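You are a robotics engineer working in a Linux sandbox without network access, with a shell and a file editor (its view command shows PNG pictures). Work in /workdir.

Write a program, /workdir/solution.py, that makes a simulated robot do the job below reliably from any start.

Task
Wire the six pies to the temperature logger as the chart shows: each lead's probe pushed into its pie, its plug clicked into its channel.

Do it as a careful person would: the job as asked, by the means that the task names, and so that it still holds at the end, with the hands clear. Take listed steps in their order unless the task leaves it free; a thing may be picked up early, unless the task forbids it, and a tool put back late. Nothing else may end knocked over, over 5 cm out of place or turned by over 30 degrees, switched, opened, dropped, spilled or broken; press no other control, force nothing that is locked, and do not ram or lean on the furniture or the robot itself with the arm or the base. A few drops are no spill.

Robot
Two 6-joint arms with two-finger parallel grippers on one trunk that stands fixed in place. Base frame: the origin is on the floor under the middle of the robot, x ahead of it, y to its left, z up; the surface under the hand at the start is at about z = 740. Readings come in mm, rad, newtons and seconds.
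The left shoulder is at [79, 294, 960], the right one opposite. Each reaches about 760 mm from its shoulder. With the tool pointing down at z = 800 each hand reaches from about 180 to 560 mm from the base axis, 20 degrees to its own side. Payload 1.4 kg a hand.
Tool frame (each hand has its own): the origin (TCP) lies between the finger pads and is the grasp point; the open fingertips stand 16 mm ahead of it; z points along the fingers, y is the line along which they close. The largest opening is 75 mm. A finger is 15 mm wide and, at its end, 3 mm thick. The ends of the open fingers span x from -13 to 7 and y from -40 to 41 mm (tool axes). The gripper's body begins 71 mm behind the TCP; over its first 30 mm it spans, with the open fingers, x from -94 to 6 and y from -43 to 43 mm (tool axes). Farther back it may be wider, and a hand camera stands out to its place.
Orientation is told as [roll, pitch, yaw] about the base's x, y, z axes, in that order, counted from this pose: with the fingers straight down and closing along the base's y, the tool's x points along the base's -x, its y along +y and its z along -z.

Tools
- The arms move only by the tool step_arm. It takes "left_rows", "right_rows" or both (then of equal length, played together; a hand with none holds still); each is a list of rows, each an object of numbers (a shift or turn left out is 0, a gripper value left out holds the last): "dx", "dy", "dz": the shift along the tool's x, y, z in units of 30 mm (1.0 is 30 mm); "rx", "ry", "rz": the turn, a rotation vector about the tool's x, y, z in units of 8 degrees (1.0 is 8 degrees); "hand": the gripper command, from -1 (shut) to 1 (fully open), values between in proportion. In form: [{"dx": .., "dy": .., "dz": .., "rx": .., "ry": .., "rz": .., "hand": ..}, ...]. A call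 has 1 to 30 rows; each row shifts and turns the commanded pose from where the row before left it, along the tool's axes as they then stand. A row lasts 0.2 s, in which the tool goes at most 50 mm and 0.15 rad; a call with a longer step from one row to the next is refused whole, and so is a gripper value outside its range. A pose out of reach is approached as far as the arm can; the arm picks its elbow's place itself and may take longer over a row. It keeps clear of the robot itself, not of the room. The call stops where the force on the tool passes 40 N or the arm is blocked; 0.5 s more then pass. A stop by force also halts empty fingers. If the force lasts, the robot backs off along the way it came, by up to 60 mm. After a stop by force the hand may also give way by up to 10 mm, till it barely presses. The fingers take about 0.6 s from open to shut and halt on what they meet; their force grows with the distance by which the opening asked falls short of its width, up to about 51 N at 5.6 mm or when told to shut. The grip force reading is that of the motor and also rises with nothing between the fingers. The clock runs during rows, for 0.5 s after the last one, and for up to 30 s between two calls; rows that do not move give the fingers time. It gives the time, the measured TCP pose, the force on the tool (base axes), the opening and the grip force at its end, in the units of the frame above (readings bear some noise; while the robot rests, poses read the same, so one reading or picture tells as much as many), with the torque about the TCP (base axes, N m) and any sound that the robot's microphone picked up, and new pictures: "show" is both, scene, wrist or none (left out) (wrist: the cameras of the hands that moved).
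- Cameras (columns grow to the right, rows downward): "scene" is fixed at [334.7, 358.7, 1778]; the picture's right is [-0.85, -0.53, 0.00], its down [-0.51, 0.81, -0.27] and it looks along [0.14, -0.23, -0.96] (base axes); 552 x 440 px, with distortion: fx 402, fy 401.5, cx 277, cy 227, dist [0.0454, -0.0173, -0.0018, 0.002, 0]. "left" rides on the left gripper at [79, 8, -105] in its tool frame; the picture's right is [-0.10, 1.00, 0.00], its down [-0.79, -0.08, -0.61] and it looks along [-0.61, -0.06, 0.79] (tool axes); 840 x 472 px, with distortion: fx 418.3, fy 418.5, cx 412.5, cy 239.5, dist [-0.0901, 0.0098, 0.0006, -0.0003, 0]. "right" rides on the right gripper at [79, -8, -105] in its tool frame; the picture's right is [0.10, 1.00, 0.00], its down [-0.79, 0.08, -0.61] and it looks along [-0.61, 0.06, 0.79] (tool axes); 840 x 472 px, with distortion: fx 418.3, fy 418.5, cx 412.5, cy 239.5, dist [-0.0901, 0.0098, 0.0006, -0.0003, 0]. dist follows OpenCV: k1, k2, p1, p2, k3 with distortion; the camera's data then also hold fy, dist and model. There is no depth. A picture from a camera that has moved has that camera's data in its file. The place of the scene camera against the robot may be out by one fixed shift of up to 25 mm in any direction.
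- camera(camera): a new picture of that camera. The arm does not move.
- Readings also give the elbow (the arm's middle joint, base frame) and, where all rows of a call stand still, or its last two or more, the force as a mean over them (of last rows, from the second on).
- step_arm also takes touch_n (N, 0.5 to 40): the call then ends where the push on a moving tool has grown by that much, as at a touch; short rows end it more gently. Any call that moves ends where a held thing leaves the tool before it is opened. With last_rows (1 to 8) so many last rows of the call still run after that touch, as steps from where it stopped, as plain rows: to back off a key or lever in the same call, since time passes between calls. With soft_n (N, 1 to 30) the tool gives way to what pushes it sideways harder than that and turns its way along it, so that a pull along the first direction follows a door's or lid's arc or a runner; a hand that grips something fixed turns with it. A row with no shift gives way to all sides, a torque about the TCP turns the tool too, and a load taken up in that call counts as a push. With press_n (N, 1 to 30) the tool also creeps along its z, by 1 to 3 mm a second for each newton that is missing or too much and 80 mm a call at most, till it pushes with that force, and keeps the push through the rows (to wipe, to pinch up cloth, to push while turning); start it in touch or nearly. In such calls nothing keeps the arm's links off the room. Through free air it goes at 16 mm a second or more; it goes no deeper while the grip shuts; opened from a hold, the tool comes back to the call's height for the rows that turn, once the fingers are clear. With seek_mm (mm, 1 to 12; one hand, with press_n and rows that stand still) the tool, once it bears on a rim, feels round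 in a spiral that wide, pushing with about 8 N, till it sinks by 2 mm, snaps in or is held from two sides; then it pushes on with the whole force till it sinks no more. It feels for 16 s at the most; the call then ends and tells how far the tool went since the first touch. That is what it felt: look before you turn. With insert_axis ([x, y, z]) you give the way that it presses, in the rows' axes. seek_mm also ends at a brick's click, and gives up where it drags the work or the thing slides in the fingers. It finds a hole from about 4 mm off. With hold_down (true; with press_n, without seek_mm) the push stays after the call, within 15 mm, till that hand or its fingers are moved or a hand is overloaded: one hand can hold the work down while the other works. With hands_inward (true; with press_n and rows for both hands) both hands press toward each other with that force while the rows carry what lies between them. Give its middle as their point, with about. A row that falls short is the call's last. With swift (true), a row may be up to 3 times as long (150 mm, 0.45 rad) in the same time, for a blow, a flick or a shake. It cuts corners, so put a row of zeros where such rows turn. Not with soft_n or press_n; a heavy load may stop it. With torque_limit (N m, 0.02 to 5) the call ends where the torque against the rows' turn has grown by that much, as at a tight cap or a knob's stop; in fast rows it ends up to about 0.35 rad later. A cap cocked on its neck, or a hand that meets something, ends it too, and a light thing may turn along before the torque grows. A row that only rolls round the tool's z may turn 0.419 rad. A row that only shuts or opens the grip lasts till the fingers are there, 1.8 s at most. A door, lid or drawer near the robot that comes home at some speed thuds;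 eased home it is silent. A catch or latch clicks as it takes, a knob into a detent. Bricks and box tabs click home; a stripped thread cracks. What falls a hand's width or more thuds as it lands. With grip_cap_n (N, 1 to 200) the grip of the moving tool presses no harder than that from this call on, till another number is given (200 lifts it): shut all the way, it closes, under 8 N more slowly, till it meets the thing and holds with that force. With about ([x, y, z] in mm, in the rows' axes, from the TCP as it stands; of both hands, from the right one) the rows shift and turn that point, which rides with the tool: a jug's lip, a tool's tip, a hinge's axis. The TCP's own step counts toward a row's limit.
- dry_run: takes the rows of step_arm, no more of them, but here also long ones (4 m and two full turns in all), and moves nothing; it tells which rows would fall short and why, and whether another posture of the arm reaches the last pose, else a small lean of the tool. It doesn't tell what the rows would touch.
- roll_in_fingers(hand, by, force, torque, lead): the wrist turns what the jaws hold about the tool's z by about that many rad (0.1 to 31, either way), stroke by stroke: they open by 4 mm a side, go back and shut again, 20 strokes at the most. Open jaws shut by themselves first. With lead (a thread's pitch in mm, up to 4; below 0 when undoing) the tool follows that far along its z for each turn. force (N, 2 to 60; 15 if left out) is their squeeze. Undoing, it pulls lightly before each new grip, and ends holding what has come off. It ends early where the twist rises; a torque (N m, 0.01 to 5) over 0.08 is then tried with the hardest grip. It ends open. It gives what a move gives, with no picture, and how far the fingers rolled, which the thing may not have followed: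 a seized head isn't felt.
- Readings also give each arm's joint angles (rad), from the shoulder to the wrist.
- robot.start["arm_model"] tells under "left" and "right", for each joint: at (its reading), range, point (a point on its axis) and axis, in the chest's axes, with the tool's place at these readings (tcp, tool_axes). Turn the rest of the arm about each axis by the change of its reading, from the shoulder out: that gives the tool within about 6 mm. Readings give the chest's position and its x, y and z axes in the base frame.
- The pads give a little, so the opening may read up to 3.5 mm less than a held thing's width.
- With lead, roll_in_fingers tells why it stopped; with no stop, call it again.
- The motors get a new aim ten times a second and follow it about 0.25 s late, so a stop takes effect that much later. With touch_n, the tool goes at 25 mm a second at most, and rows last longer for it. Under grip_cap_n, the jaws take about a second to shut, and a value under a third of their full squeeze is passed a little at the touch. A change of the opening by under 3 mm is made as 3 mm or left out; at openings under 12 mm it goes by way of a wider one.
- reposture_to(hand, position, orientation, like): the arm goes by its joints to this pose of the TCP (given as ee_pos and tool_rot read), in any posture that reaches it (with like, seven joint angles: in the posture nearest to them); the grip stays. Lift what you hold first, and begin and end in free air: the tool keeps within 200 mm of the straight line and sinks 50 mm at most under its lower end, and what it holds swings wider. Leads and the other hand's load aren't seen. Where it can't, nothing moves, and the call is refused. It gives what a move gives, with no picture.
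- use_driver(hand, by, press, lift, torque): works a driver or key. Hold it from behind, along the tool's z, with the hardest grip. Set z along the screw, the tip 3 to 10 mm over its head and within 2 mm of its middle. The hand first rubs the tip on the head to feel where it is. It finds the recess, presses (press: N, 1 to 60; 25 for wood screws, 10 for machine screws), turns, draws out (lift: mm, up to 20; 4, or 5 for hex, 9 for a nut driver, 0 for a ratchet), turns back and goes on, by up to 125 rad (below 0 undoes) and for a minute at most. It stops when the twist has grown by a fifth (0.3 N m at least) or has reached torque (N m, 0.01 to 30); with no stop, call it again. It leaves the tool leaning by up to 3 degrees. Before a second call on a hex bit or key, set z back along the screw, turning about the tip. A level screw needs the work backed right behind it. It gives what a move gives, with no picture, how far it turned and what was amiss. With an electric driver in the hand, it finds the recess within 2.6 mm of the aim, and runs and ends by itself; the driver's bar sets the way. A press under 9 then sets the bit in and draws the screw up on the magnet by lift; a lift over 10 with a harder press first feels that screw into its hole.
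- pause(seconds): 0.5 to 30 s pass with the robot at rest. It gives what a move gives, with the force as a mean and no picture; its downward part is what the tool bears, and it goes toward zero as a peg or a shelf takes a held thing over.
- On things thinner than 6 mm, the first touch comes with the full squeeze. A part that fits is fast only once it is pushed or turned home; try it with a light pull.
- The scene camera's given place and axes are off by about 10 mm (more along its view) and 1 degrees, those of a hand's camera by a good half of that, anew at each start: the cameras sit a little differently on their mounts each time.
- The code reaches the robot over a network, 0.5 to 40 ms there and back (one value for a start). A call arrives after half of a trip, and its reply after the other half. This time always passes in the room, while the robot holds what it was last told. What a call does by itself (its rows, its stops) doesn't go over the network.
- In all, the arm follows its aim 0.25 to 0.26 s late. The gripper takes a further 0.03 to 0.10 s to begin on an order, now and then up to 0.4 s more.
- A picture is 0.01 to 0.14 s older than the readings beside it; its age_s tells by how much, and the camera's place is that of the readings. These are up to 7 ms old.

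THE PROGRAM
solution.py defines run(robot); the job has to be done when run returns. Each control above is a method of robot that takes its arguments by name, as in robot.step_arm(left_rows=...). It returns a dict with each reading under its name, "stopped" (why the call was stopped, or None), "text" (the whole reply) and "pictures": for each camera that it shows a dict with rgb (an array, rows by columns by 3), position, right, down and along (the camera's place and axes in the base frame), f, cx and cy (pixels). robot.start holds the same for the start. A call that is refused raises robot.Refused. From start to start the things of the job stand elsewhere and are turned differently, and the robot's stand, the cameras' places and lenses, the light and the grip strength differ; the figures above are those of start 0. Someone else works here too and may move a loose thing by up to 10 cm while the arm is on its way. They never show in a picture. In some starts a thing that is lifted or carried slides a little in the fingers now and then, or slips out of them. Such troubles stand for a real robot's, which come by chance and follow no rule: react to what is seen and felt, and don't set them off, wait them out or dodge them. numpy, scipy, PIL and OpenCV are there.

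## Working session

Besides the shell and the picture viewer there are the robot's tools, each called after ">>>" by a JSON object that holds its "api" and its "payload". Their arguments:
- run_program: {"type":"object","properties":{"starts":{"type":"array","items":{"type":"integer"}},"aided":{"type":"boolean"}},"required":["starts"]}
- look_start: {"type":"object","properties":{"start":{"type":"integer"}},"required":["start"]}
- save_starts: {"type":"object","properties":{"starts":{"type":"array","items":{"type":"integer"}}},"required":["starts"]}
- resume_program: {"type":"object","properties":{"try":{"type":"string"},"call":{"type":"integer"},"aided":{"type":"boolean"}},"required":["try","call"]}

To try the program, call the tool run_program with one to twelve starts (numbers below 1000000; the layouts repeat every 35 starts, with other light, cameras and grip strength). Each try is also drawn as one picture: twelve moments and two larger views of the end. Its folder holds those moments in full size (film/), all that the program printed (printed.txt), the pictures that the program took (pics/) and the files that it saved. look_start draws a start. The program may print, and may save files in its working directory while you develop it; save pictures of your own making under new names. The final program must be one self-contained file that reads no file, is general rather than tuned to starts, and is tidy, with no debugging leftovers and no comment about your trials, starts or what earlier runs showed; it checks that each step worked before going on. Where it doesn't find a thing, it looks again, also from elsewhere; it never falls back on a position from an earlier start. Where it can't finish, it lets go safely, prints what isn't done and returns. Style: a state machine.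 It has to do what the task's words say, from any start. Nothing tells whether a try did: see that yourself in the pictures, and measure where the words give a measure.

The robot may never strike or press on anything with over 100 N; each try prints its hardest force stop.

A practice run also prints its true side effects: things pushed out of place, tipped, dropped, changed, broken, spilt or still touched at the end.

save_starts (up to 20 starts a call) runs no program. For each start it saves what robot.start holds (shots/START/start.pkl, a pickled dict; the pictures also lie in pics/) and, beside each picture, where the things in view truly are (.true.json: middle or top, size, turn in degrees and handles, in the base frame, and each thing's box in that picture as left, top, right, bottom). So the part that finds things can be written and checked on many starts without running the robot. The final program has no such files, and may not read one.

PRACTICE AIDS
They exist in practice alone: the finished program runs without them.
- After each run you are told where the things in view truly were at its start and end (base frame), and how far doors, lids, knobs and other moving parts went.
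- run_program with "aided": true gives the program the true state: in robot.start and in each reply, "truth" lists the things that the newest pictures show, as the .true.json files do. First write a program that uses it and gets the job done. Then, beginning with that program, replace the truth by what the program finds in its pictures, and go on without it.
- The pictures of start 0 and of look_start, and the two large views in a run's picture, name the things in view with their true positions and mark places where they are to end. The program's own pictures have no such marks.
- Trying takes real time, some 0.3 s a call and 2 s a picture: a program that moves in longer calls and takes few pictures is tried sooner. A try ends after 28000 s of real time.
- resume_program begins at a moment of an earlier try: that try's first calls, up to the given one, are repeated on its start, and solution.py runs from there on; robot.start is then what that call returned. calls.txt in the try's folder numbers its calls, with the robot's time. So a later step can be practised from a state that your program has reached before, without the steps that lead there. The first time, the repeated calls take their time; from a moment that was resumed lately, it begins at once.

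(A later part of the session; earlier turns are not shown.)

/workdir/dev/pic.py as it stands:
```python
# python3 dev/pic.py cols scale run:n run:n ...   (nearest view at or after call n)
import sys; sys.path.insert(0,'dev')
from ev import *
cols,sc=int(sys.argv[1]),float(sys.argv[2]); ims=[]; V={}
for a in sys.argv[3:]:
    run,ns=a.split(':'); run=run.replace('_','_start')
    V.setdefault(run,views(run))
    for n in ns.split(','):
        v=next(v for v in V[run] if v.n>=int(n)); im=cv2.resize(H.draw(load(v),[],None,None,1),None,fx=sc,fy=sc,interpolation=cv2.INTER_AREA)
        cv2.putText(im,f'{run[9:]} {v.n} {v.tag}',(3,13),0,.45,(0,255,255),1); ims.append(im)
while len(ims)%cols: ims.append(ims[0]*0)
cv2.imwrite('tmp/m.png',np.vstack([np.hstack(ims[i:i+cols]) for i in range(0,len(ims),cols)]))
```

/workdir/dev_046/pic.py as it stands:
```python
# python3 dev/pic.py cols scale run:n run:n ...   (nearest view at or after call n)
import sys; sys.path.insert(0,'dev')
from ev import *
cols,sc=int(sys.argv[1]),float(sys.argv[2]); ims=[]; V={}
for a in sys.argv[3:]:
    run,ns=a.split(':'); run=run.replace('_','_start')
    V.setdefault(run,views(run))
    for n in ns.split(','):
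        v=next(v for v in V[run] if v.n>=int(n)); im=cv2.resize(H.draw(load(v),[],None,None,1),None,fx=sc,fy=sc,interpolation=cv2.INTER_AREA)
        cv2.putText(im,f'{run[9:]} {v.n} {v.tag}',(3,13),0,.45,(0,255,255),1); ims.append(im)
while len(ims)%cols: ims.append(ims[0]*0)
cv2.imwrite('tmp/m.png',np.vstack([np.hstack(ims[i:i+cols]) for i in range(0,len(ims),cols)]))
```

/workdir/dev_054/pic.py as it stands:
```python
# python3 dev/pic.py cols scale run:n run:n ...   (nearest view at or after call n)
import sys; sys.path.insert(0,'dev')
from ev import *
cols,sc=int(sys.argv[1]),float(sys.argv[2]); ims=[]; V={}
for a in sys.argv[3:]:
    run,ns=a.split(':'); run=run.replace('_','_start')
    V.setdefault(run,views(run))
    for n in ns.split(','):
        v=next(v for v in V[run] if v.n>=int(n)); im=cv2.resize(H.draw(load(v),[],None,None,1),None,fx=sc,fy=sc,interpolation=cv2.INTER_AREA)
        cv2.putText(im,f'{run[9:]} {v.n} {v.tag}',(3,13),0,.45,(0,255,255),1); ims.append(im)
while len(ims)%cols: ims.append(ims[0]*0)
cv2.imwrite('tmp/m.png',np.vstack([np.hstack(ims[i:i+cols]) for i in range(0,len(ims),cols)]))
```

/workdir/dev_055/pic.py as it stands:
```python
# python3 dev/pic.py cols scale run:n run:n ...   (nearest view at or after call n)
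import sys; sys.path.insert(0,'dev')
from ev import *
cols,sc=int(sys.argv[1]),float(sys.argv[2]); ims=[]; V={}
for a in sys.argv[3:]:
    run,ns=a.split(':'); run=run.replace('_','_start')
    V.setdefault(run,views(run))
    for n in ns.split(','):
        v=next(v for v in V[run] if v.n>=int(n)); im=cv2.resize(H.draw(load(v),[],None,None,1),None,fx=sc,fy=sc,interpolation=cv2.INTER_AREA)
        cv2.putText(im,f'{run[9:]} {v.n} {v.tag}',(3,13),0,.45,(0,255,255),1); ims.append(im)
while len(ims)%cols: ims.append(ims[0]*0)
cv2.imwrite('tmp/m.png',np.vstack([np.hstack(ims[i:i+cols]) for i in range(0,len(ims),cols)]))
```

```bash
cd /workdir; cat dev/p8_job.py
```

```text
# ---------------------------------------------------------------- the job

# The chart: each lead's colour, its pie and its channel.
CHART = {"blue": ("A", 5), "black": ("B", 2), "purple": ("C", 6), "red": ("D", 3), "green": ("E", 1), "white": ("F", 4)}
# The leads that are laid out on either side, from the tin outward. In this order none is drawn across another's ends.
LEADS = {"right": ("black", "white", "purple"), "left": ("green", "blue", "red")}
MIDDLE_SOCKETS = (8, 9)          # among the holes: channels 3 and 4


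class Task:
    """One end to be put into its hole."""

    def __init__(self, arm, colour, kind):
        self.arm, self.colour, self.kind = arm, colour, kind
        pie, channel = CHART[colour]
        self.hole = "ABCDEF".index(pie) if kind == "probe" else 5 + channel
        self.partner = None                  # the lead's other end
        self.done = False
        self.failures = 0

    def __str__(self):
        return "the %s %s" % (self.colour, self.kind)


class Job:
    """The state machine. Each state is a method that returns the name of the next one."""

    TRIES = 4
    AFTER_TROUBLE = {"survey": "survey", "plan": "choose", "take_hooked": "lay_down", "unhook": "lay_down",
                     "lay_down": "release", "release": "retreat", "recover": "retreat",
                     "retreat": "choose", "inspect": "finish", "finish": None}

    def __init__(self, robot):
        self.rig = Rig(robot)
        self.tasks = []
        self.state = "survey"
        self.surveys = 0
        self.task = self.arm = self.end = self.held = self.landing = self.hole = self.tip = self.obstacle = None
        self.hooked = None                   # a task whose lead is caught under the logger
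        self.stances = []                    # those tried with the end that is held

    def run(self):
        while self.state:
            H.state(self)  # dev
            try:
                self.state = getattr(self, self.state)()
            except (Trouble, self.rig.robot.Refused) as trouble:
                print("%s: %s" % (self.state, trouble))
                H.log("TROUBLE", trouble)  # dev
                self.state = self.AFTER_TROUBLE.get(self.state, "recover")

    def survey(self):
        rig, self.surveys = self.rig, self.surveys + 1
        if self.surveys > 2:
            return "finish"
        survey(rig)
        across = np.r_[PIE_GRID[:, 1], SOCKET_ROW[:, 1]]
        for colour in LEADS["right"] + LEADS["left"]:
            arm = rig.left if colour in LEADS["left"] else rig.right
            probe, plug = Task(arm, colour, "probe"), Task(arm, colour, "plug")
            probe.partner, plug.partner = plug, probe
            # The end whose hole is nearer to the lead's side goes first: it drags the other end least.
            self.tasks += sorted((probe, plug), key=lambda task: -arm.side * across[task.hole])
        return "plan"

    def find(self, task):
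        """Look for a task's end on the table, first where its lead is laid out."""
        arm, last = task.arm, task.partner.hole in self.rig.standing
        out = min(230 + 75 * LEADS[arm.name].index(task.colour), 280 if last else 400)
        hint = np.array([380, self.rig.tin[1] + arm.side * out, AXIS_Z])
        return seek(self.rig, arm, task.colour, (task.kind,) if last else (task.kind, task.partner.kind), hint)

    def plan(self):
        """See whether the logger stands on the left lead that lies next to it."""
        task = next(task for task in self.tasks if task.arm is self.rig.left)
        self.arm = task.arm
        self.hooked = task if self.find(task).hooked else None
        return "choose"

    def choose(self):
        waiting = [task for task in self.tasks if task.hole not in self.rig.standing and task.failures < self.TRIES]
        if not waiting:
            return "inspect"
        self.task = min(waiting, key=lambda task: task.failures // 2)
        if self.arm not in (None, self.task.arm):
            go_home(self.rig, self.arm)
        self.arm, self.held, self.stances, self.rig.snapped = self.task.arm, None, [], False
        return "seek"

    def seek(self):
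        self.end = self.find(self.task)
        return "approach"

    def approach(self):
        rig, arm = self.rig, self.arm
        if grasps(rig, arm, self.end) or not in_the_way(rig, arm, self.end):
            self.end, *self.landing = approach(rig, arm, self.task.colour, self.end)
        self.obstacle = in_the_way(rig, arm, self.end)
        return "make_room" if self.obstacle else "pick"

    def make_room(self):
        push_aside(self.arm, self.obstacle, self.end)
        return "retreat"

    def pick(self):
        self.held = pick(self.arm, self.task.colour, self.end, *self.landing)
        return "lift"

    def lift(self):
        self.held = lift(self.arm, self.task.colour, self.held)
        if self.held.grip[0] < -5 - 2 * self.task.failures:
            raise Trouble("%s sits too near the edge of the pads" % self.task)
        return "swing"

    def swing(self):
        rig, arm, task = self.rig, self.arm, self.task
        swings = plan_swing(rig, arm, self.held, task.hole)
        tether = rig.holes[task.partner.hole] + 42 * UP if task.partner.hole in rig.standing else None
        meet(rig, arm, self.held, tether)
        self.held = pivot(rig, arm, task.colour, self.held, *swings)
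        part(rig, arm)
        self.held = in_hand(arm.look(), task.colour, self.held, (6, 3, 1, 0, 1), (4, 2.5, 2, .7, 2), trust=.5)
        return "hover"

    def hover(self):
        self.hole, stance = hover(self.rig, self.arm, self.held, self.task.hole, self.stances)
        self.stances.append(stance)
        self.tip = self.hole - 9 * UP        # where the end is looked for if it leaves the fingers
        return "enter"

    def enter(self):
        task, self.rig.snapped = self.task, False
        self.held, entered = enter(self.rig, self.arm, task.colour, self.held, task.hole, self.hole, self.stances[-1])
        if not entered and len(self.stances) == 3:
            raise Trouble("%s does not find its hole" % task)
        return "push" if entered else "hover"

    def push(self):
        for _ in range(3):
            self.tip = tip_of(self.arm, self.held)
            if push_home(self.rig, self.arm, self.held, self.task.hole):
                return "take_hooked" if self.hooked and self.task.hole in MIDDLE_SOCKETS else "release"
            if not holding(self.arm):
                raise Trouble("%s has left the fingers" % self.task)
            loosen(self.arm)                 # this lets the end line up with its hole
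            self.arm.stay(opening=0, grip_cap_n=FULL_GRIP)
        raise Trouble("%s does not snap in" % self.task)

    def take_hooked(self):
        """While one hand keeps hold of a plug in the logger, the other takes an end of the lead that is caught."""
        rig, task = self.rig, self.hooked
        if task.arm is self.arm:
            return "release"
        self.end, *landing = approach(rig, task.arm, task.colour, self.find(task))
        pick(task.arm, task.colour, self.end, *landing)
        return "unhook"

    def unhook(self):
        flat = self.arm.read_pose
        H.draw(self.arm.look(), [], "flat", sc=1)  # dev
        try:
            tip_logger(self.rig, self.arm, self.held, flat, range(3, 27))
            H.draw(self.arm.look(), [], "tipped", sc=1)  # dev
            if not tow(self.hooked.arm, unit(self.end.axis * [1, 1, 0])):
                raise Trouble("the %s lead does not come out from under the logger" % self.hooked.colour)
        finally:
            H.draw(self.hooked.arm.look(), [], "towed", sc=1)  # dev
            tip_logger(self.rig, self.arm, self.held, flat, (10, 8, 6, 4, 2, 0, 0))
        return "lay_down"

    def lay_down(self):
        arm, self.hooked = self.hooked.arm, None
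        arm.relax()
        if holding(arm):
            lower_to_table(arm, *arm.pose, (12, 18, 24, 30))
            arm.relax()
            arm.stay(2, opening=RELEASE_OPENING)
        rise(arm, OVER_ENDS)
        go_home(self.rig, arm)
        return "release"

    def regrip(self):
        task = self.task
        withdraw(self.arm)
        self.held = take_again(self.rig, self.arm, task.colour, self.held, task.hole, self.tip)
        return "push" if self.held else "retreat"

    def release(self):
        self.task.done, self.held = self.rig.snapped, None
        self.rig.standing[self.task.hole] = self.task.colour
        withdraw(self.arm)
        rise(self.arm, OVER_LEADS)
        H.draw(self.arm.look(), [], "left", sc=1)  # dev
        return "choose"

    def recover(self):
        """Lay down what the hand holds, or leave it where it is if it is fast in its hole."""
        rig, arm, task = self.rig, self.arm, self.task
        task.failures += 1
        H.draw(arm.look(), [], "trouble", sc=1)  # dev
        arm.relax()
        if abs(rig.other(arm).pose[0][1] - home_pose(rig.other(arm))[0][1]) > 40:
            part(rig, arm)
        if self.held is None or not holding(arm):
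            return "regrip" if self.stances and task.failures < self.TRIES else "retreat"
        arm.stay(opening=0, grip_cap_n=FULL_GRIP)
        entered = norm(self.held.carried(*arm.pose).along(PIN_LENGTH[task.kind] / 2) - rig.holes[task.hole]) < 18
        if entered and (rig.snapped or not draw_out(arm)):
            arm.relax()
            return "release"
        rise(arm, OVER_ENDS)
        set_down(rig, arm, self.held, self.end.grip)
        return "retreat"

    def retreat(self):
        """Take both hands home, open, and see whether tin and logger are still in their places."""
        rig, arm = self.rig, self.arm
        arm.relax()
        arm.stay(2, opening=max(arm.width, RELEASE_OPENING))
        rise(arm, OVER_LEADS)
        go_home(rig)
        look_over(rig)
        return "choose"

    def inspect(self):
        """See that no end has come out again."""
        go_home(self.rig)
        empty = look_over(self.rig)
        self.rig.popped &= not empty
        for task in self.tasks:
            if task.hole in empty:
                task.done, task.failures = False, task.failures + 1
                del self.rig.standing[task.hole]
        return "choose" if empty else "finish"

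    def finish(self):
        left = [str(task) for task in self.tasks if not task.done] if self.tasks else ["all of the wiring"]
        left += ["an end that was heard to pop out"] * self.rig.popped
        print("not done: " + ", ".join(left) if left else "all six pies are wired")
        go_home(self.rig)


def run(robot):
    robot = H.wrap(robot)  # dev
    Job(robot).run()
```

```bash
cd /workdir; cat dev/p4_survey.py
```

```text
# ---------------------------------------------------------------- survey

def home_pose(arm):
    return np.array([270.0, arm.side * 350, 950]), leaning(0, 0)


def go_home(rig, *arms):
    rig.drive({arm: arm.path([home_pose(arm)]) for arm in arms or rig.arms})
    for arm in arms or rig.arms:
        if not arm.in_step:
            arm.get_in_step()


def nearest_in_reach(arm, p, R, toward):
    """The first pose with some room to the joints' limits on the way from (p, R) to another pose."""
    share = np.linspace(0, 1, 11)[:, None]
    ps, Rs = p + share * (toward[0] - p), R @ rot(share * rotvec(R.T @ toward[1]))
    good = arm.room(ps, Rs) > .04
    k = np.argmax(good) if good.any() else -1
    return ps[k], Rs[k]


def viewpoint(arm, target, distance, yaw, tilt, ahead=0.0, outward=0.0):
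    """A pose near the one whose camera sees target from this far, some degrees above its fingertips.

    The hand may also lean outward, to its own side of the robot."""
    R = rot([-arm.side * np.radians(outward), 0, 0]) @ leaning(yaw, tilt)
    camera = arm.mount[0]
    sight = about_y(ahead) @ unit(FINGERTIP * [1, 0, 1] - camera)
    p = target - R @ (camera + distance * sight)
    radial = heading(target - arm.base)
    easy = arm.base * [1, 1, 0] + about_z(radial) @ [340, 0, min(p[2], 930)]
    return nearest_in_reach(arm, p, R, (easy, leaning(radial, max(tilt, 15))))


def measure_hands(rig):
    """Find where each camera sits by its fingertips, seen against the table at several openings."""
    for shift, opening in ((0, 75), (25, 45), (50, 75), (-25, 45), (75, 60), (-50, 75), (100, 45)):
        arms = [arm for arm in rig.arms if len(arm.fingertips) < 7]
        if not arms:
            return
        poses = {arm: (home_pose(arm)[0] + [abs(shift) + 30, arm.side * shift, -30], leaning(0, 0)) for arm in arms}
        rig.drive({arm: arm.path([pose]) for arm, pose in poses.items()}, opening)
        for arm in arms:
            arm.measure_fingertips(arm.look())
    if min(len(arm.fingertips) for arm in rig.arms) < 3:
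        raise Trouble("the fingertips are not seen")


def holes_from_here(arm, kind, middle, half, adjust=lambda view: None):
    """Places of the holes seen with the fingers open and shut, which hide different parts of the picture."""
    found = []
    for opening in (0, FULL_OPENING) if arm.width < 30 else (FULL_OPENING, 0):
        if abs(arm.width - opening) > 5:
            arm.stay(opening=opening)
        view = arm.look()
        adjust(view)
        for point in find_holes(view, kind, middle, half):
            if all(norm(point - other) > 4 for other in found):
                found.append(point)
        yield np.reshape(found, (-1, 3))


def pattern_pose(model, found, middle, reach, tolerance):
    """(x, y, yaw) of a pattern of six holes if all of them are among those found."""
    pairs = match_pattern(model + np.r_[middle[:2], 0], found, reach, .45, tolerance)
    if len(pairs) < 6:
        return None
    points = found[[pairs[k] for k in range(6)]]
    centre = points.mean(0)
    factor = np.vdot(model @ [1, 1j, 0], (points - centre) @ [1, 1j, 0]) / np.sum(model ** 2)
    return np.r_[centre[:2], np.degrees(np.angle(factor))] if abs(abs(factor) - 1) < .17 else None


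def find_tin(rig):
    for x, y in ((340, 30), (270, 30), (410, 30), (340, 120), (340, -60), (420, 120), (260, -60)):
        arm = rig.left if y > 0 else rig.right
        if abs(rig.other(arm).pose[0][1]) < 280:
            go_home(rig, rig.other(arm))
        arm.move(viewpoint(arm, np.array([x, y, PIE_Z]), 320, 0, 0, ahead=3))
        for found in holes_from_here(arm, "pie", (350, 30), (220, 300)):
            rig.tin = pattern_pose(PIE_GRID, found, (350, 30), 300, 10)
            if rig.tin is not None:
                return arm
    raise Trouble("the tin is not found")


def find_logger(rig, arm):
    rig.logger = rig.tin + [150, 0, 0]
    guess = np.r_[rig.logger[:2], PIE_Z]

    def adjust(view):
        found = find_holes(view, "pie", rig.tin, (130, 160))
        pairs = match_pattern(rig.holes[:6], found, 38, .15, 7)
        if len(pairs) >= 4:
            rig.fit_view(view, rig.holes[list(pairs)], view.project(found[list(pairs.values())]))

    for dy, yaw, distance, ahead in ((0, -10, 290, -5), (30, -25, 270, 0), (-30, 0, 260, 4), (0, -35, 240, 6)):
        arm.move(viewpoint(arm, guess + [0, dy, 0], distance, arm.side * yaw, 0, ahead))
        for found in holes_from_here(arm, "socket", guess, (100, 200), adjust):
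            pose = pattern_pose(SOCKET_ROW, found, guess, 130, 3.5)
            if pose is not None:
                rig.logger = pose
                return
    raise Trouble("the logger is not found")


def calibrate_arm(rig, arm):
    """Look at tin and logger from postures like those of the work."""
    tin, logger = np.r_[rig.tin[:2], PIE_Z], np.r_[rig.logger[:2], SOCKET_Z]
    between = (2 * tin + logger) / 3
    radial = heading(between - arm.base)
    s = arm.side
    looks = [(between, 300, -s * 10, 0, 3), (between, 270, radial, 10, 5), (tin, 270, -s * 5, -12, 6),
             (tin, 260, radial - s * 40, 5, 8), (between + [0, s * 130, 0], 290, s * 10, 0, 0),
             (between, 270, -s * 85, 15, 8), (between, 280, radial - s * 25, 45, 16), (tin, 230, radial, 35, 10),
             (logger, 220, radial + s * 10, 35, 5), (between, 290, s * 15, 30, 12)]
    for look in looks:
        arm.move(viewpoint(arm, *look), opening=0)
        view = arm.look()
        if len(rig.identify_holes(view, *((60, .18) if len(arm.sightings) < 2 else (25, .1)))) >= 4:
            arm.sightings.append(view)
            rig.calibrate()
    H.log("calibrated", arm.name, len(arm.sightings), np.sum(((arm.errors.values - Errors.MEAN) / Errors.SPREAD) ** 2))  # dev
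    if len(arm.sightings) < 5:
        raise Trouble("the %s camera does not see enough of the holes" % arm.name)


class Top:
    """The top of the tin or of the logger, with the look by which it is found again if it is moved."""

    STEP = 1.5
    # The kinds of hole and of end, the index of the first hole, their pattern, the height and the outline.
    SHAPES = {"tin": ("pie", "probe", 0, PIE_GRID, PIE_Z, (-96, 81, -128, 128)),
              "logger": ("socket", "plug", 6, SOCKET_ROW, SOCKET_Z, (-34, 62, -127, 127))}

    def __init__(self, rig, name, views):
        self.rig, self.name = rig, name
        self.first_place, self.pushes = self.pose[:2].copy(), 0
        self.kind, self.end_kind, self.first, self.pattern, self.z, self.outline = self.SHAPES[name]
        detail, weight = np.moveaxis([self.patch(view, self.detail(view), self.pose, 0) for view in views], 1, 0)
        self.look = np.float32(detail.sum(0) / (weight.sum(0) + .5))

    @property
    def pose(self):
        return getattr(self.rig, self.name)

    def local(self, point):
        return (point - np.r_[self.pose[:2], 0]) @ about_z(self.pose[2])

    def distance(self, point):
        """How far from the outline a point is, seen from above; below 0 inside it."""
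        return box_distance(self.local(point)[:2], np.array(self.outline[::2]), np.array(self.outline[1::2]))

    def detail(self, view):
        """The picture's brightness or, for the tin, warmth; and where the hand leaves it in view."""
        red, green, blue = cv2.split(np.log(view.rgb + np.float32(15)))
        return np.dstack([green if self.name == "logger" else red - blue, 1 - silhouette(view, own_hand(view))])

    def patch(self, view, detail, pose, margin):
        """The contrasts on the top as it would be at a pose, and their weights."""
        x0, x1, y0, y1 = self.outline + margin * np.array([-1, 1, -1, 1])
        values, seen = view.sample(placed(plane_grid(x0, x1, y0, y1, 0, self.STEP), pose, self.z), detail)
        level, weight = values[..., 0], values[..., 1] * seen
        blur = lambda sigma: cv2.GaussianBlur(level * weight, (0, 0), sigma) / (cv2.GaussianBlur(weight, (0, 0), sigma) + 1e-3)
        return np.tanh(3 * (blur(1) - blur(7 if self.name == "logger" else 22))) * weight, weight

    def matches(self, view, reach=114):
        """The present pose and then those at which the view shows the top best, each with its score."""
        detail, turns, scores = self.detail(view), np.arange(-24, 25, 3), []
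        overlap = lambda a, b: cv2.matchTemplate(a, b, cv2.TM_CCORR)
        for degrees in turns:
            new, weight = self.patch(view, detail, self.pose + [0, 0, degrees], reach)
            energy = overlap(new ** 2, np.ones_like(self.look)) * (overlap(weight, self.look ** 2) + .3 * np.sum(self.look ** 2))
            scores.append(overlap(new, self.look) / np.sqrt(np.maximum(energy, 1)))
        scores, middle = np.array(scores), int(reach / self.STEP)
        yield self.pose, scores[len(turns) // 2, middle - 1:middle + 2, middle - 1:middle + 2].max()
        for _ in range(3):
            k, i, j = np.unravel_index(scores.argmax(), scores.shape)
            pose = self.pose + [0, 0, turns[k]]
            pose[:2] = placed(np.array([i - middle, j - middle, 0]) * self.STEP, pose, 0)[:2]
            yield pose, scores[k, i, j]
            scores[:, max(i - 12, 0):i + 13, max(j - 12, 0):j + 13] = 0

    def is_taken(self, k):
        return self.first + k in self.rig.standing

    def holes_at(self, pose, found, taken=False, within=5.0):
        """{index in the pattern: place} of the free holes, or the taken ones, that were found near their places at a pose."""
        gaps = norm(found - placed(self.pattern, pose, self.z)[:, None])
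        return {k: found[row.argmin()] for k, row in enumerate(gaps) if self.is_taken(k) == taken and np.any(row < within)}

    def shift_to(self, pose):
        return norm(placed(self.pattern, pose, 0) - placed(self.pattern, self.pose, 0)).max()

    def track(self, view):
        """Take note if a view from above shows that the top has been moved.

        It looks much the same when shifted by the holes' spacing, so the free and the taken holes have a say."""
        found = find_holes(view, self.kind, self.pose, (170, 220))

        def merit(pose, score):
            votes = len(self.holes_at(pose, found)) - len(self.holes_at(pose, found, taken=True))
            doubt = 0 if pose is self.pose else np.interp(self.shift_to(pose), (0, 25), (.06, .22))
            H.log("match", self.name, pose - self.pose, f"{score:.2f} votes {votes} doubt {doubt:.2f}")  # dev
            return max(score, .22) + .07 * votes - doubt

        pose = max(self.matches(view), key=lambda match: merit(*match))[0]
        seen = self.holes_at(pose, found)
        indices, places = list(seen), np.reshape(list(seen.values()), (-1, 3))
        misfit = lambda x: np.r_[(placed(self.pattern[indices], pose + x, self.z) - places).ravel() / .5, x / [3, 3, 1]]
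        pose = pose + least_squares(misfit, np.zeros(3), loss="soft_l1").x
        if self.shift_to(pose) > 7:
            H.log("MOVED", self.name, pose - self.pose, indices)  # dev
            setattr(self.rig, self.name, pose)

    def marks(self, view, holes):
        """Pairs of an index in the pattern and a ray on which that hole may lie: a free hole's, or a standing end's."""
        found = find_holes(view, self.kind, holes.mean(0), (100, 130))
        marks = [(norm(holes - place).argmin(), place) for place in found if norm(holes - place).min() < 26]
        marks = [(k, place) for k, place in marks if not self.is_taken(k)]
        for k in filter(self.is_taken, range(6)):
            colour = self.rig.standing[self.first + k]
            if colour != "white":
                end = standing_end(view, colour, self.end_kind, holes[k], (9, 11))
                marks += [(k, end.front)] * int(end.quality > .45 and end.seen > .6)
        return [(k, unit(place - view.pos)) for k, place in marks]

    def sight(self, view, index, expected):
        """Where a hole is by a view's reckoning, even if only its neighbours show; None if they do not."""
        target = index - self.first
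        around = (self.pattern - self.pattern[target]) @ about_z(self.pose[2]).T
        marks = self.marks(view, expected + around)

        def gaps(x, chosen):
            holes = expected + x[:3] + around @ about_z(x[3]).T - view.pos
            return np.reshape([np.cross(marks[m][1], holes[marks[m][0]]) for m in chosen], (-1, 3))

        def fit(chosen):
            prior = lambda x: np.r_[np.arcsinh(x[[0, 1, 3]] / [3.5, 3.5, 1.5]), x[2] / 2.5]     # it may have been moved
            return least_squares(lambda x: np.r_[gaps(x, chosen).ravel() / .6, prior(x)], np.zeros(4))

        every = range(len(marks))
        groups = {tuple(np.flatnonzero(norm(gaps(fit(set(pair)).x, every)) < 1.8))
                  for pair in itertools.combinations_with_replacement(every, 2)}
        best, hole = 2.4, None
        for group in groups:
            result = fit(group)
            if 4 * len(group) - result.cost > best:
                best, hole = 4 * len(group) - result.cost, expected + result.x[:3]
                for ray in (marks[m][1] for m in group if marks[m][0] == target):
                    hole = view.pos + ray * (ray @ (hole - view.pos))
                self.told = [int(marks[m][0]) for m in group], result.x  # dev
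        H.log("marks", target, [int(k) for k, _ in marks], *((self.told + (f"merit {best:.1f}",)) if hole is not None else ()))  # dev
        return hole


def look_over(rig):
    """Look at tin and logger from above, to find them again if they have been moved; the taken holes that are empty.

    A dark end can pass for a hole, so an empty one has to show from two sides. As a lead can hide it,
    the other sides are also tried whenever an end has been heard to pop out."""
    arm, empty = rig.left if rig.tin[1] > 0 else rig.right, set()
    for top in rig.tops:
        seen = []
        for side, (distance, tilt, outward) in enumerate(((320, 0, 0), (300, 0, 22), (330, 20, 0), (300, 0, -15))):
            arm.move(viewpoint(arm, np.r_[top.pose[:2], top.z], distance, -10 * arm.side, tilt, 8, outward), opening=0)
            view = arm.look()
            if side == 0:
                top.track(view)
            seen += top.holes_at(top.pose, find_holes(view, top.kind, top.pose, (100, 130)), taken=True)
            H.draw(view, [], "over", sc=1); H.log("suspects", top.name, seen)  # dev
            if not seen and not rig.popped:
                break
        empty |= {top.first + k for k in seen if seen.count(k) > 1}
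    go_home(rig, arm)
    H.log("empty", empty)  # dev
    return empty


def survey(rig):
    """Find tin and logger, and calibrate both arms on them."""
    for arm in rig.arms:
        arm.sightings = []
    go_home(rig)
    measure_hands(rig)
    first = find_tin(rig)
    find_logger(rig, first)
    for arm in (first, rig.other(first)):
        calibrate_arm(rig, arm)
        go_home(rig, arm)
    if not rig.row_is_known():
        raise Trouble("the sockets are never seen all together")
    views = rig.left.sightings + rig.right.sightings
    rig.tops = Top(rig, "tin", views), Top(rig, "logger", views)
    for arm in rig.arms: arm.sightings = []  # dev
```

```bash
cd /workdir; grep -n -i "suspects\|TROUBLE\|inspect\|pop" runs/062_start697/log.txt | head -40; echo; grep -n "TROUBLE" runs/062_start665/log.txt; grep -c "HELD BACK\|SWUNG" runs/062_*/log.txt
```

```text
908:[1096 1012] STATE red_plug_inspect cpu53
913:[1099 1016] suspects tin []
918:[1101 1018] suspects logger [4]
919:[1103 1020] suspects logger [4, 4]
920:[1105 1021] suspects logger [4, 4]
921:[1107 1022] suspects logger [4, 4, 4]
939:[1136 1049] TROUBLE the blue plug is not found
946:[1146 1063] suspects tin []
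951:[1148 1064] suspects logger []
972:[1177 1091] TROUBLE the blue plug lies where the hand cannot take it
979:[1187 1105] suspects tin []
984:[1189 1107] suspects logger []
1005:[1218 1134] TROUBLE the blue plug lies where the hand cannot take it
1012:[1228 1147] suspects tin []
1017:[1230 1149] suspects logger []
1020:[1231 1151] STATE blue_plug_inspect cpu82
1025:[1234 1154] suspects tin []
1030:[1236 1156] suspects logger []

183:[282 276] TROUBLE the black plug does not snap in
720:[904 863] TROUBLE the blue probe sits too near the edge of the pads
1093:[1339 1317] TROUBLE the black plug lies where the hand cannot take it
runs/062_start665/log.txt:4
runs/062_start668/log.txt:0
runs/062_start669/log.txt:1
runs/062_start671/log.txt:0
runs/062_start673/log.txt:0
runs/062_start675/log.txt:0
runs/062_start684/log.txt:1
runs/062_start685/log.txt:0
runs/062_start690/log.txt:0
runs/062_start693/log.txt:0
runs/062_start696/log.txt:0
runs/062_start697/log.txt:0
```

```bash
cd /workdir; sed -n 905,935p runs/062_start697/log.txt | cut -c1-220; python3 dev/pic.py 2 1 062_697:1100,1102,1104,1106; ls runs/062_start697/pics | tail -60 | head -30
```

```text
[1086 1004] press 4 depth 14.5 [ 0.8  0.9 -6. ] [-1.1  1.   5.3] 3 None True
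[1087 1004] STATE red_plug_release cpu53
[1096 1012] STATE choose cpu53 [528.0, 44.0, 807.0] 1
[1096 1012] STATE red_plug_inspect cpu53
[1099 1016] match tin [0. 0. 0.] 0.71 votes 0 doubt 0.00
[1099 1016] match tin [0. 0. 0.] 0.71 votes 0 doubt 0.06
[1099 1016] match tin [-80.6  -8.1   0. ] 0.65 votes 0 doubt 0.22
[1099 1016] match tin [  6.4 -79.3   0. ] 0.60 votes 0 doubt 0.22
[1099 1016] suspects tin []
[1101 1018] match logger [0. 0. 0.] 0.43 votes -1 doubt 0.00
[1101 1018] match logger [-1.5 -0.1  0. ] 0.43 votes -1 doubt 0.07
[1101 1018] match logger [-3.8 34.3  0. ] 0.37 votes -1 doubt 0.22
[1101 1018] match logger [-6.1 70.3  0. ] 0.34 votes 0 doubt 0.22
[1101 1018] suspects logger [4]
[1103 1020] suspects logger [4, 4]
[1105 1021] suspects logger [4, 4]
[1107 1022] suspects logger [4, 4, 4]
[1108 1024] empty {10}
[1108 1024] STATE choose cpu54 [528.0, 44.0, 807.0] 1
[1108 1024] STATE blue_plug_seek cpu54
[1110 1025] ends blue
[1112 1027] ends blue
[1114 1028] ends blue
[1116 1029] ends blue
[1118 1031] ends blue
[1120 1032] ends blue
[1122 1034] ends blue
[1124 1035] ends blue
[1126 1036] ends blue
[1128 1039] ends blue
[1130 1041] ends blue
853_left.json
853_left.png
858_left.json
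858_left.png
865_left.json
865_left.png
893_left.json
893_left.png
895_left.json
895_left.png
897_left.json
897_left.png
900_left.json
900_left.png
902_left.json
902_left.png
906_left.json
906_left.png
910_left.json
910_left.png
914_right.json
914_right.png
918_right.json
918_right.png
920_right.json
920_right.png
922_right.json
922_right.png
924_right.json
924_right.png
```

```bash
cd /workdir; sed -n 120,200p runs/062_start665/log.txt | cut -c1-200; grep -n "HELD BACK\|SWUNG" runs/062_*/log.txt | cut -c1-200
```

```text
[186 177] marks 1 [0, 1, 2, 3, 1, 1] [0, 1, 2, 3] [ 0.2 -1.4 -2.5  0.1] merit 15.4
[186 177] touch 0 miss -0.1 -7.1 seen True depth 3.6 by reading [-4.1 -5.7  3.6] [-3.7 -4.   3.9]
[187 181] brushed [-2.2  0.5 -3.7] [-3.3 -2.9 -0.8] room 0.24
[191 185] in hand [3.5 0.2 6.2] swing 60.5 skew 0.8 farther -0.3 q0.84 gain0.00 seen0.78 w10.5 needle nan
[191 185] as before [ 0.3 -0.4 -0.9]
[191 185] marks 1 [0, 2, 3, 1] [0, 2, 3] [-5.2 -0.4  1.2  0.6] merit 11.0
[191 185] touch 1 miss -0.2 4.3 seen True depth -0.2 by reading [-1.   0.9 -0.2] [-2.5 -2.3  4.3]
[195 189] in hand [3.5 0.2 6.2] swing 60.6 skew 0.7 farther -0.3 q0.85 gain0.01 seen0.78 w10.5 needle nan
[195 189] as before [ 0.4 -0.4 -0.9]
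[195 189] marks 1 [0, 2, 3, 0, 1] [0, 2, 3] [-1.8 -4.9  1.1  0.4] merit 11.0
[195 189] touch 2 miss 0.9 -3.4 seen True depth -0.1 by reading [ 0.5 -0.9 -0.1] [3.6 2.2 3.4]
[199 193] in hand [3.5 0.2 6.2] swing 60.5 skew 0.8 farther -0.4 q0.85 gain0.00 seen0.78 w10.5 needle nan
[199 193] as before [ 0.4 -0.4 -0.9]
[199 193] marks 1 [0, 2, 3, 1, 2] [0, 2, 3] [-4.  -3.5 -0.   0.6] merit 10.9
[199 193] touch 3 miss 0.1 2.3 seen True depth 0.8 by reading [1.5 2.1 0.8] [-5.7 -5.1  4.3]
[201 195] stir -0.2 [-1.8  2.5  0.9] [2.  0.9 3.1]
[205 199] in hand [3.6 0.2 6.2] swing 60.7 skew 0.7 farther -0.4 q0.85 gain0.00 seen0.78 w10.5 needle nan
[205 199] as before [ 0.4 -0.4 -0.9]
[205 199] marks 1 [0, 2, 3, 1] [0, 2, 3] [-2.6 -2.9  1.2  0.6] merit 11.2
[205 199] touch 4 miss -4.4 -1.6 seen True depth 0.3 by reading [-3.7 -1.2 -0.5] [0.9 0.4 6.9]
[209 203] in hand [3.5 0.2 6.1] swing 60.6 skew 0.7 farther -0.3 q0.86 gain0.00 seen0.78 w10.5 needle nan
[209 203] as before [ 0.3 -0.4 -0.9]
[209 203] marks 1 [0, 2, 3, 1, 2] [0, 2, 3] [-2.6 -1.7 -0.   0.6] merit 11.5
[209 203] touch 5 miss 5.9 -1.7 seen True depth 0.5 by reading [ 6.6 -2.2  0.5] [-2.9 -2.6  4.8]
[211 205] stir -0.0 [ 2.4  1.7 -0.2] [-2.6 -2.9  3.1]
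[215 209] in hand [3.1 0.2 6. ] swing 61.0 skew 0.7 farther 0.6 q0.85 gain0.01 seen0.78 w10.5 needle nan
[215 209] as before [ 0.1 -0.5 -1.3]
[215 209] marks 1 [0, 2, 3, 1, 2] [0, 2, 3] [-2.3 -1.2  0.9  0.7] merit 11.5
[215 209] touch 6 miss 8.0 0.9 seen True depth 0.5 by reading [5.7 0.3 0. ] [ 0.  -0.9  5.9]
[217 212] stir -0.2 [2.1 2.2 0.1] [-0.9 -1.6  5. ]
[221 216] in hand [3.1 0.2 6. ] swing 62.0 skew 0.7 farther 0.5 q0.86 gain0.01 seen0.77 w10.5 needle nan
[221 216] as before [ 0.4 -0.4 -1.9]
[221 216] marks 1 [0, 1, 2, 3, 1] [0, 1, 2, 3] [-3.  -4.2  2.3  0.5] merit 14.6
[221 216] touch 7 miss -2.0 0.3 seen True depth -0.5 by reading [-3.4  1.1 -1. ] [0.2 1.8 2.4]
[223 218] stir 3.7 [-3.7 -0.2 -3.7] [ 0.1 -0.5  2.5]
[225 220] sink 6.5 [-1.5 -1.5 10.5]
[227 221] caught 3.4 [-1.1  3.4  2.9] [-1.4 -5.4  2.4]
[229 222] caught 8.1 [ 4.3 -2.7  3.2] [0.  2.8 1.9]
[231 223] STATE black_plug_push cpu13
[233 224] press 12 depth 11.0 [-0.8 -1.  -3.8] [-2.7 -1.2 11.9] 3 None False
[235 226] press 16 depth 13.8 [-0.7 -1.6 -6.8] [-3.8 -3.6 17. ] 3 None False
[237 227] press 20 depth 17.5 [ -2.6  -3.  -10.4] [-4.6 -4.9 21.6] 3 None False
[239 231] press 20 depth 19.4 [ -1.9  -2.8 -12.3] [-5.8 -3.8 22.1] 17 None False
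[241 235] press 24 depth 22.1 [ -1.5  -1.3 -15.1] [-0.9 -0.4 22.1] 17 None False
[243 239] press 28 depth 25.2 [ -0.5  -1.  -18.1] [-2.5 -3.4 23.1] 17 None False
[245 243] press 32 depth 31.9 [ -1.   -2.9 -24.8] [ 0.4  0.8 20.7] 17 None False
[247 244] press 16.0 depth 28.6 [  0.6  -1.  -21.4] [-4.6 -4.4 19. ] 3 None False
[249 246] press 4 depth 23.4 [  3.1   1.  -15.9] [-0.9 -1.4  3.2] 3 None False
[254 251] press 12 depth 26.4 [-2.  -2.5 -5.3] [-2.5 -1.9 13.7] 3 None False
[256 252] press 16 depth 28.8 [-2.2 -3.4 -7.6] [-4.6 -3.4 18.8] 3 None False
[258 253] press 20 depth 32.7 [ -5.   -4.1 -11.5] [-2.1 -2.5 24.5] 3 None False
[260 257] press 20 depth 33.9 [ -6.7  -2.9 -12.9] [ 6.4  5.6 24.4] 17 None False
[262 259] RESYNC right stopped in row 5 (right hand): the force on the tool passed its limit at 40 N (the readings are from after the stop); the commanded pose is now the measured one [104.   85.3 183
[262 259] press 24 depth 23.6 [-2.8  1.6 -2. ] [-1.3 -0.3 -0.1] 17 stopped in row 5 (right hand): the force on the tool passed its limit at 40 N (the readings are from after the stop); the commanded p
[264 260] press 4 depth 25.4 [-4.1  2.  -4.3] [-3.5 -3.7  6.9] 3 None False
[266 262] in step right [ 1.  -3.6  3.1]
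[270 266] press 12 depth 28.2 [-1.6 -1.6 -4.4] [-4.3 -4.9 13.9] 3 None False
[272 267] press 16 depth 30.7 [-2.6 -2.6 -6.8] [-5.3 -5.7 21.3] 3 None False
[274 268] press 20 depth 34.6 [ -3.7  -5.4 -10.8] [-7.6 -6.  24.2] 3 None False
[276 271] RESYNC right stopped in row 10 (right hand): the force on the tool passed its limit at 40 N (the readings are from after the stop); the commanded pose is now the measured one [107.5  80.5 17
[276 271] press 20 depth 25.3 [ 2.7 -2.3 -1.1] [-0.8  0.5  1.5] 17 stopped in row 10 (right hand): the force on the tool passed its limit at 40 N (the readings are from after the stop); the commanded 
[278 272] press 4 depth 27.1 [-0.4 -0.7 -3.3] [-1.3 -3.1  4.6] 3 None False
[280 274] in step right [ 1.  -3.1  3.4]
[282 276] TROUBLE the black plug does not snap in
[282 276] STATE black_plug_recover cpu14 [568.0, 127.0, 811.0] 3
[286 279] HELD BACK [559.9 122.5 813.1] [ 1.2  0.9 29.8] [ 9.7  8.8 -7.5]
[290 282] HELD BACK [567.6  93.6 812.4] [ 32.4 -29.2  31.6] [-3.8  4.1 -6.4]
[294 286] HELD BACK [547.6 137.1 813.1] [-27.2  42.9  33.3] [ 0.5 -9.5 -6.1]
[298 290] HELD BACK [581.9 151.1 813.9] [13.7 -5.8 33.2] [ 1.5  4.5 -5.7]
[307 302] nudge right asked 22.4 left [ -0.9   1.4 -12.6] F [-1.5 -1.7  4.9]
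[308 303] nudge right asked 12.7 left [  0.    0.3 -12.7] F [-1.9 -1.2  6.4]
[309 304] nudge right asked 12.7 left [  0.2   0.4 -12.9] F [-4.5 -2.1  5.9]
[310 306] nudge right asked 13.0 left [ -0.3   1.1 -13.3] F [ 0.1 -0.5  4.4]
[311 307] nudge right asked 13.3 left [  0.4   0.6 -12.9] F [-1.4 -0.4  5.6]
[312 308] nudge right asked 13.0 left [  0.5   1.  -13. ] F [-2.8 -1.6  5.1]
[315 312] STATE black_plug_retreat cpu14
[323 320] match tin [0. 0. 0.] -0.05 votes 0 doubt 0.00
[323 320] match tin [-37.8 -15.3   9. ] 0.79 votes 3 doubt 0.22
[323 320] match tin [-44.8  65.4   9. ] 0.68 votes -1 doubt 0.22
[323 320] match tin [-30.9 -94.5   9. ] 0.63 votes 0 doubt 0.22
[323 320] MOVED tin [-38.8 -17.1   9.1] [0, 2, 5]
runs/062_start665/log.txt:185:[286 279] HELD BACK [559.9 122.5 813.1] [ 1.2  0.9 29.8] [ 9.7  8.8 -7.5]
runs/062_start665/log.txt:186:[290 282] HELD BACK [567.6  93.6 812.4] [ 32.4 -29.2  31.6] [-3.8  4.1 -6.4]
runs/062_start665/log.txt:187:[294 286] HELD BACK [547.6 137.1 813.1] [-27.2  42.9  33.3] [ 0.5 -9.5 -6.1]
runs/062_start665/log.txt:188:[298 290] HELD BACK [581.9 151.1 813.9] [13.7 -5.8 33.2] [ 1.5  4.5 -5.7]
runs/062_start669/log.txt:800:[1003 905] SWUNG 5.5 35.9
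runs/062_start684/log.txt:214:[281 263] SWUNG 4.5 36.7
```

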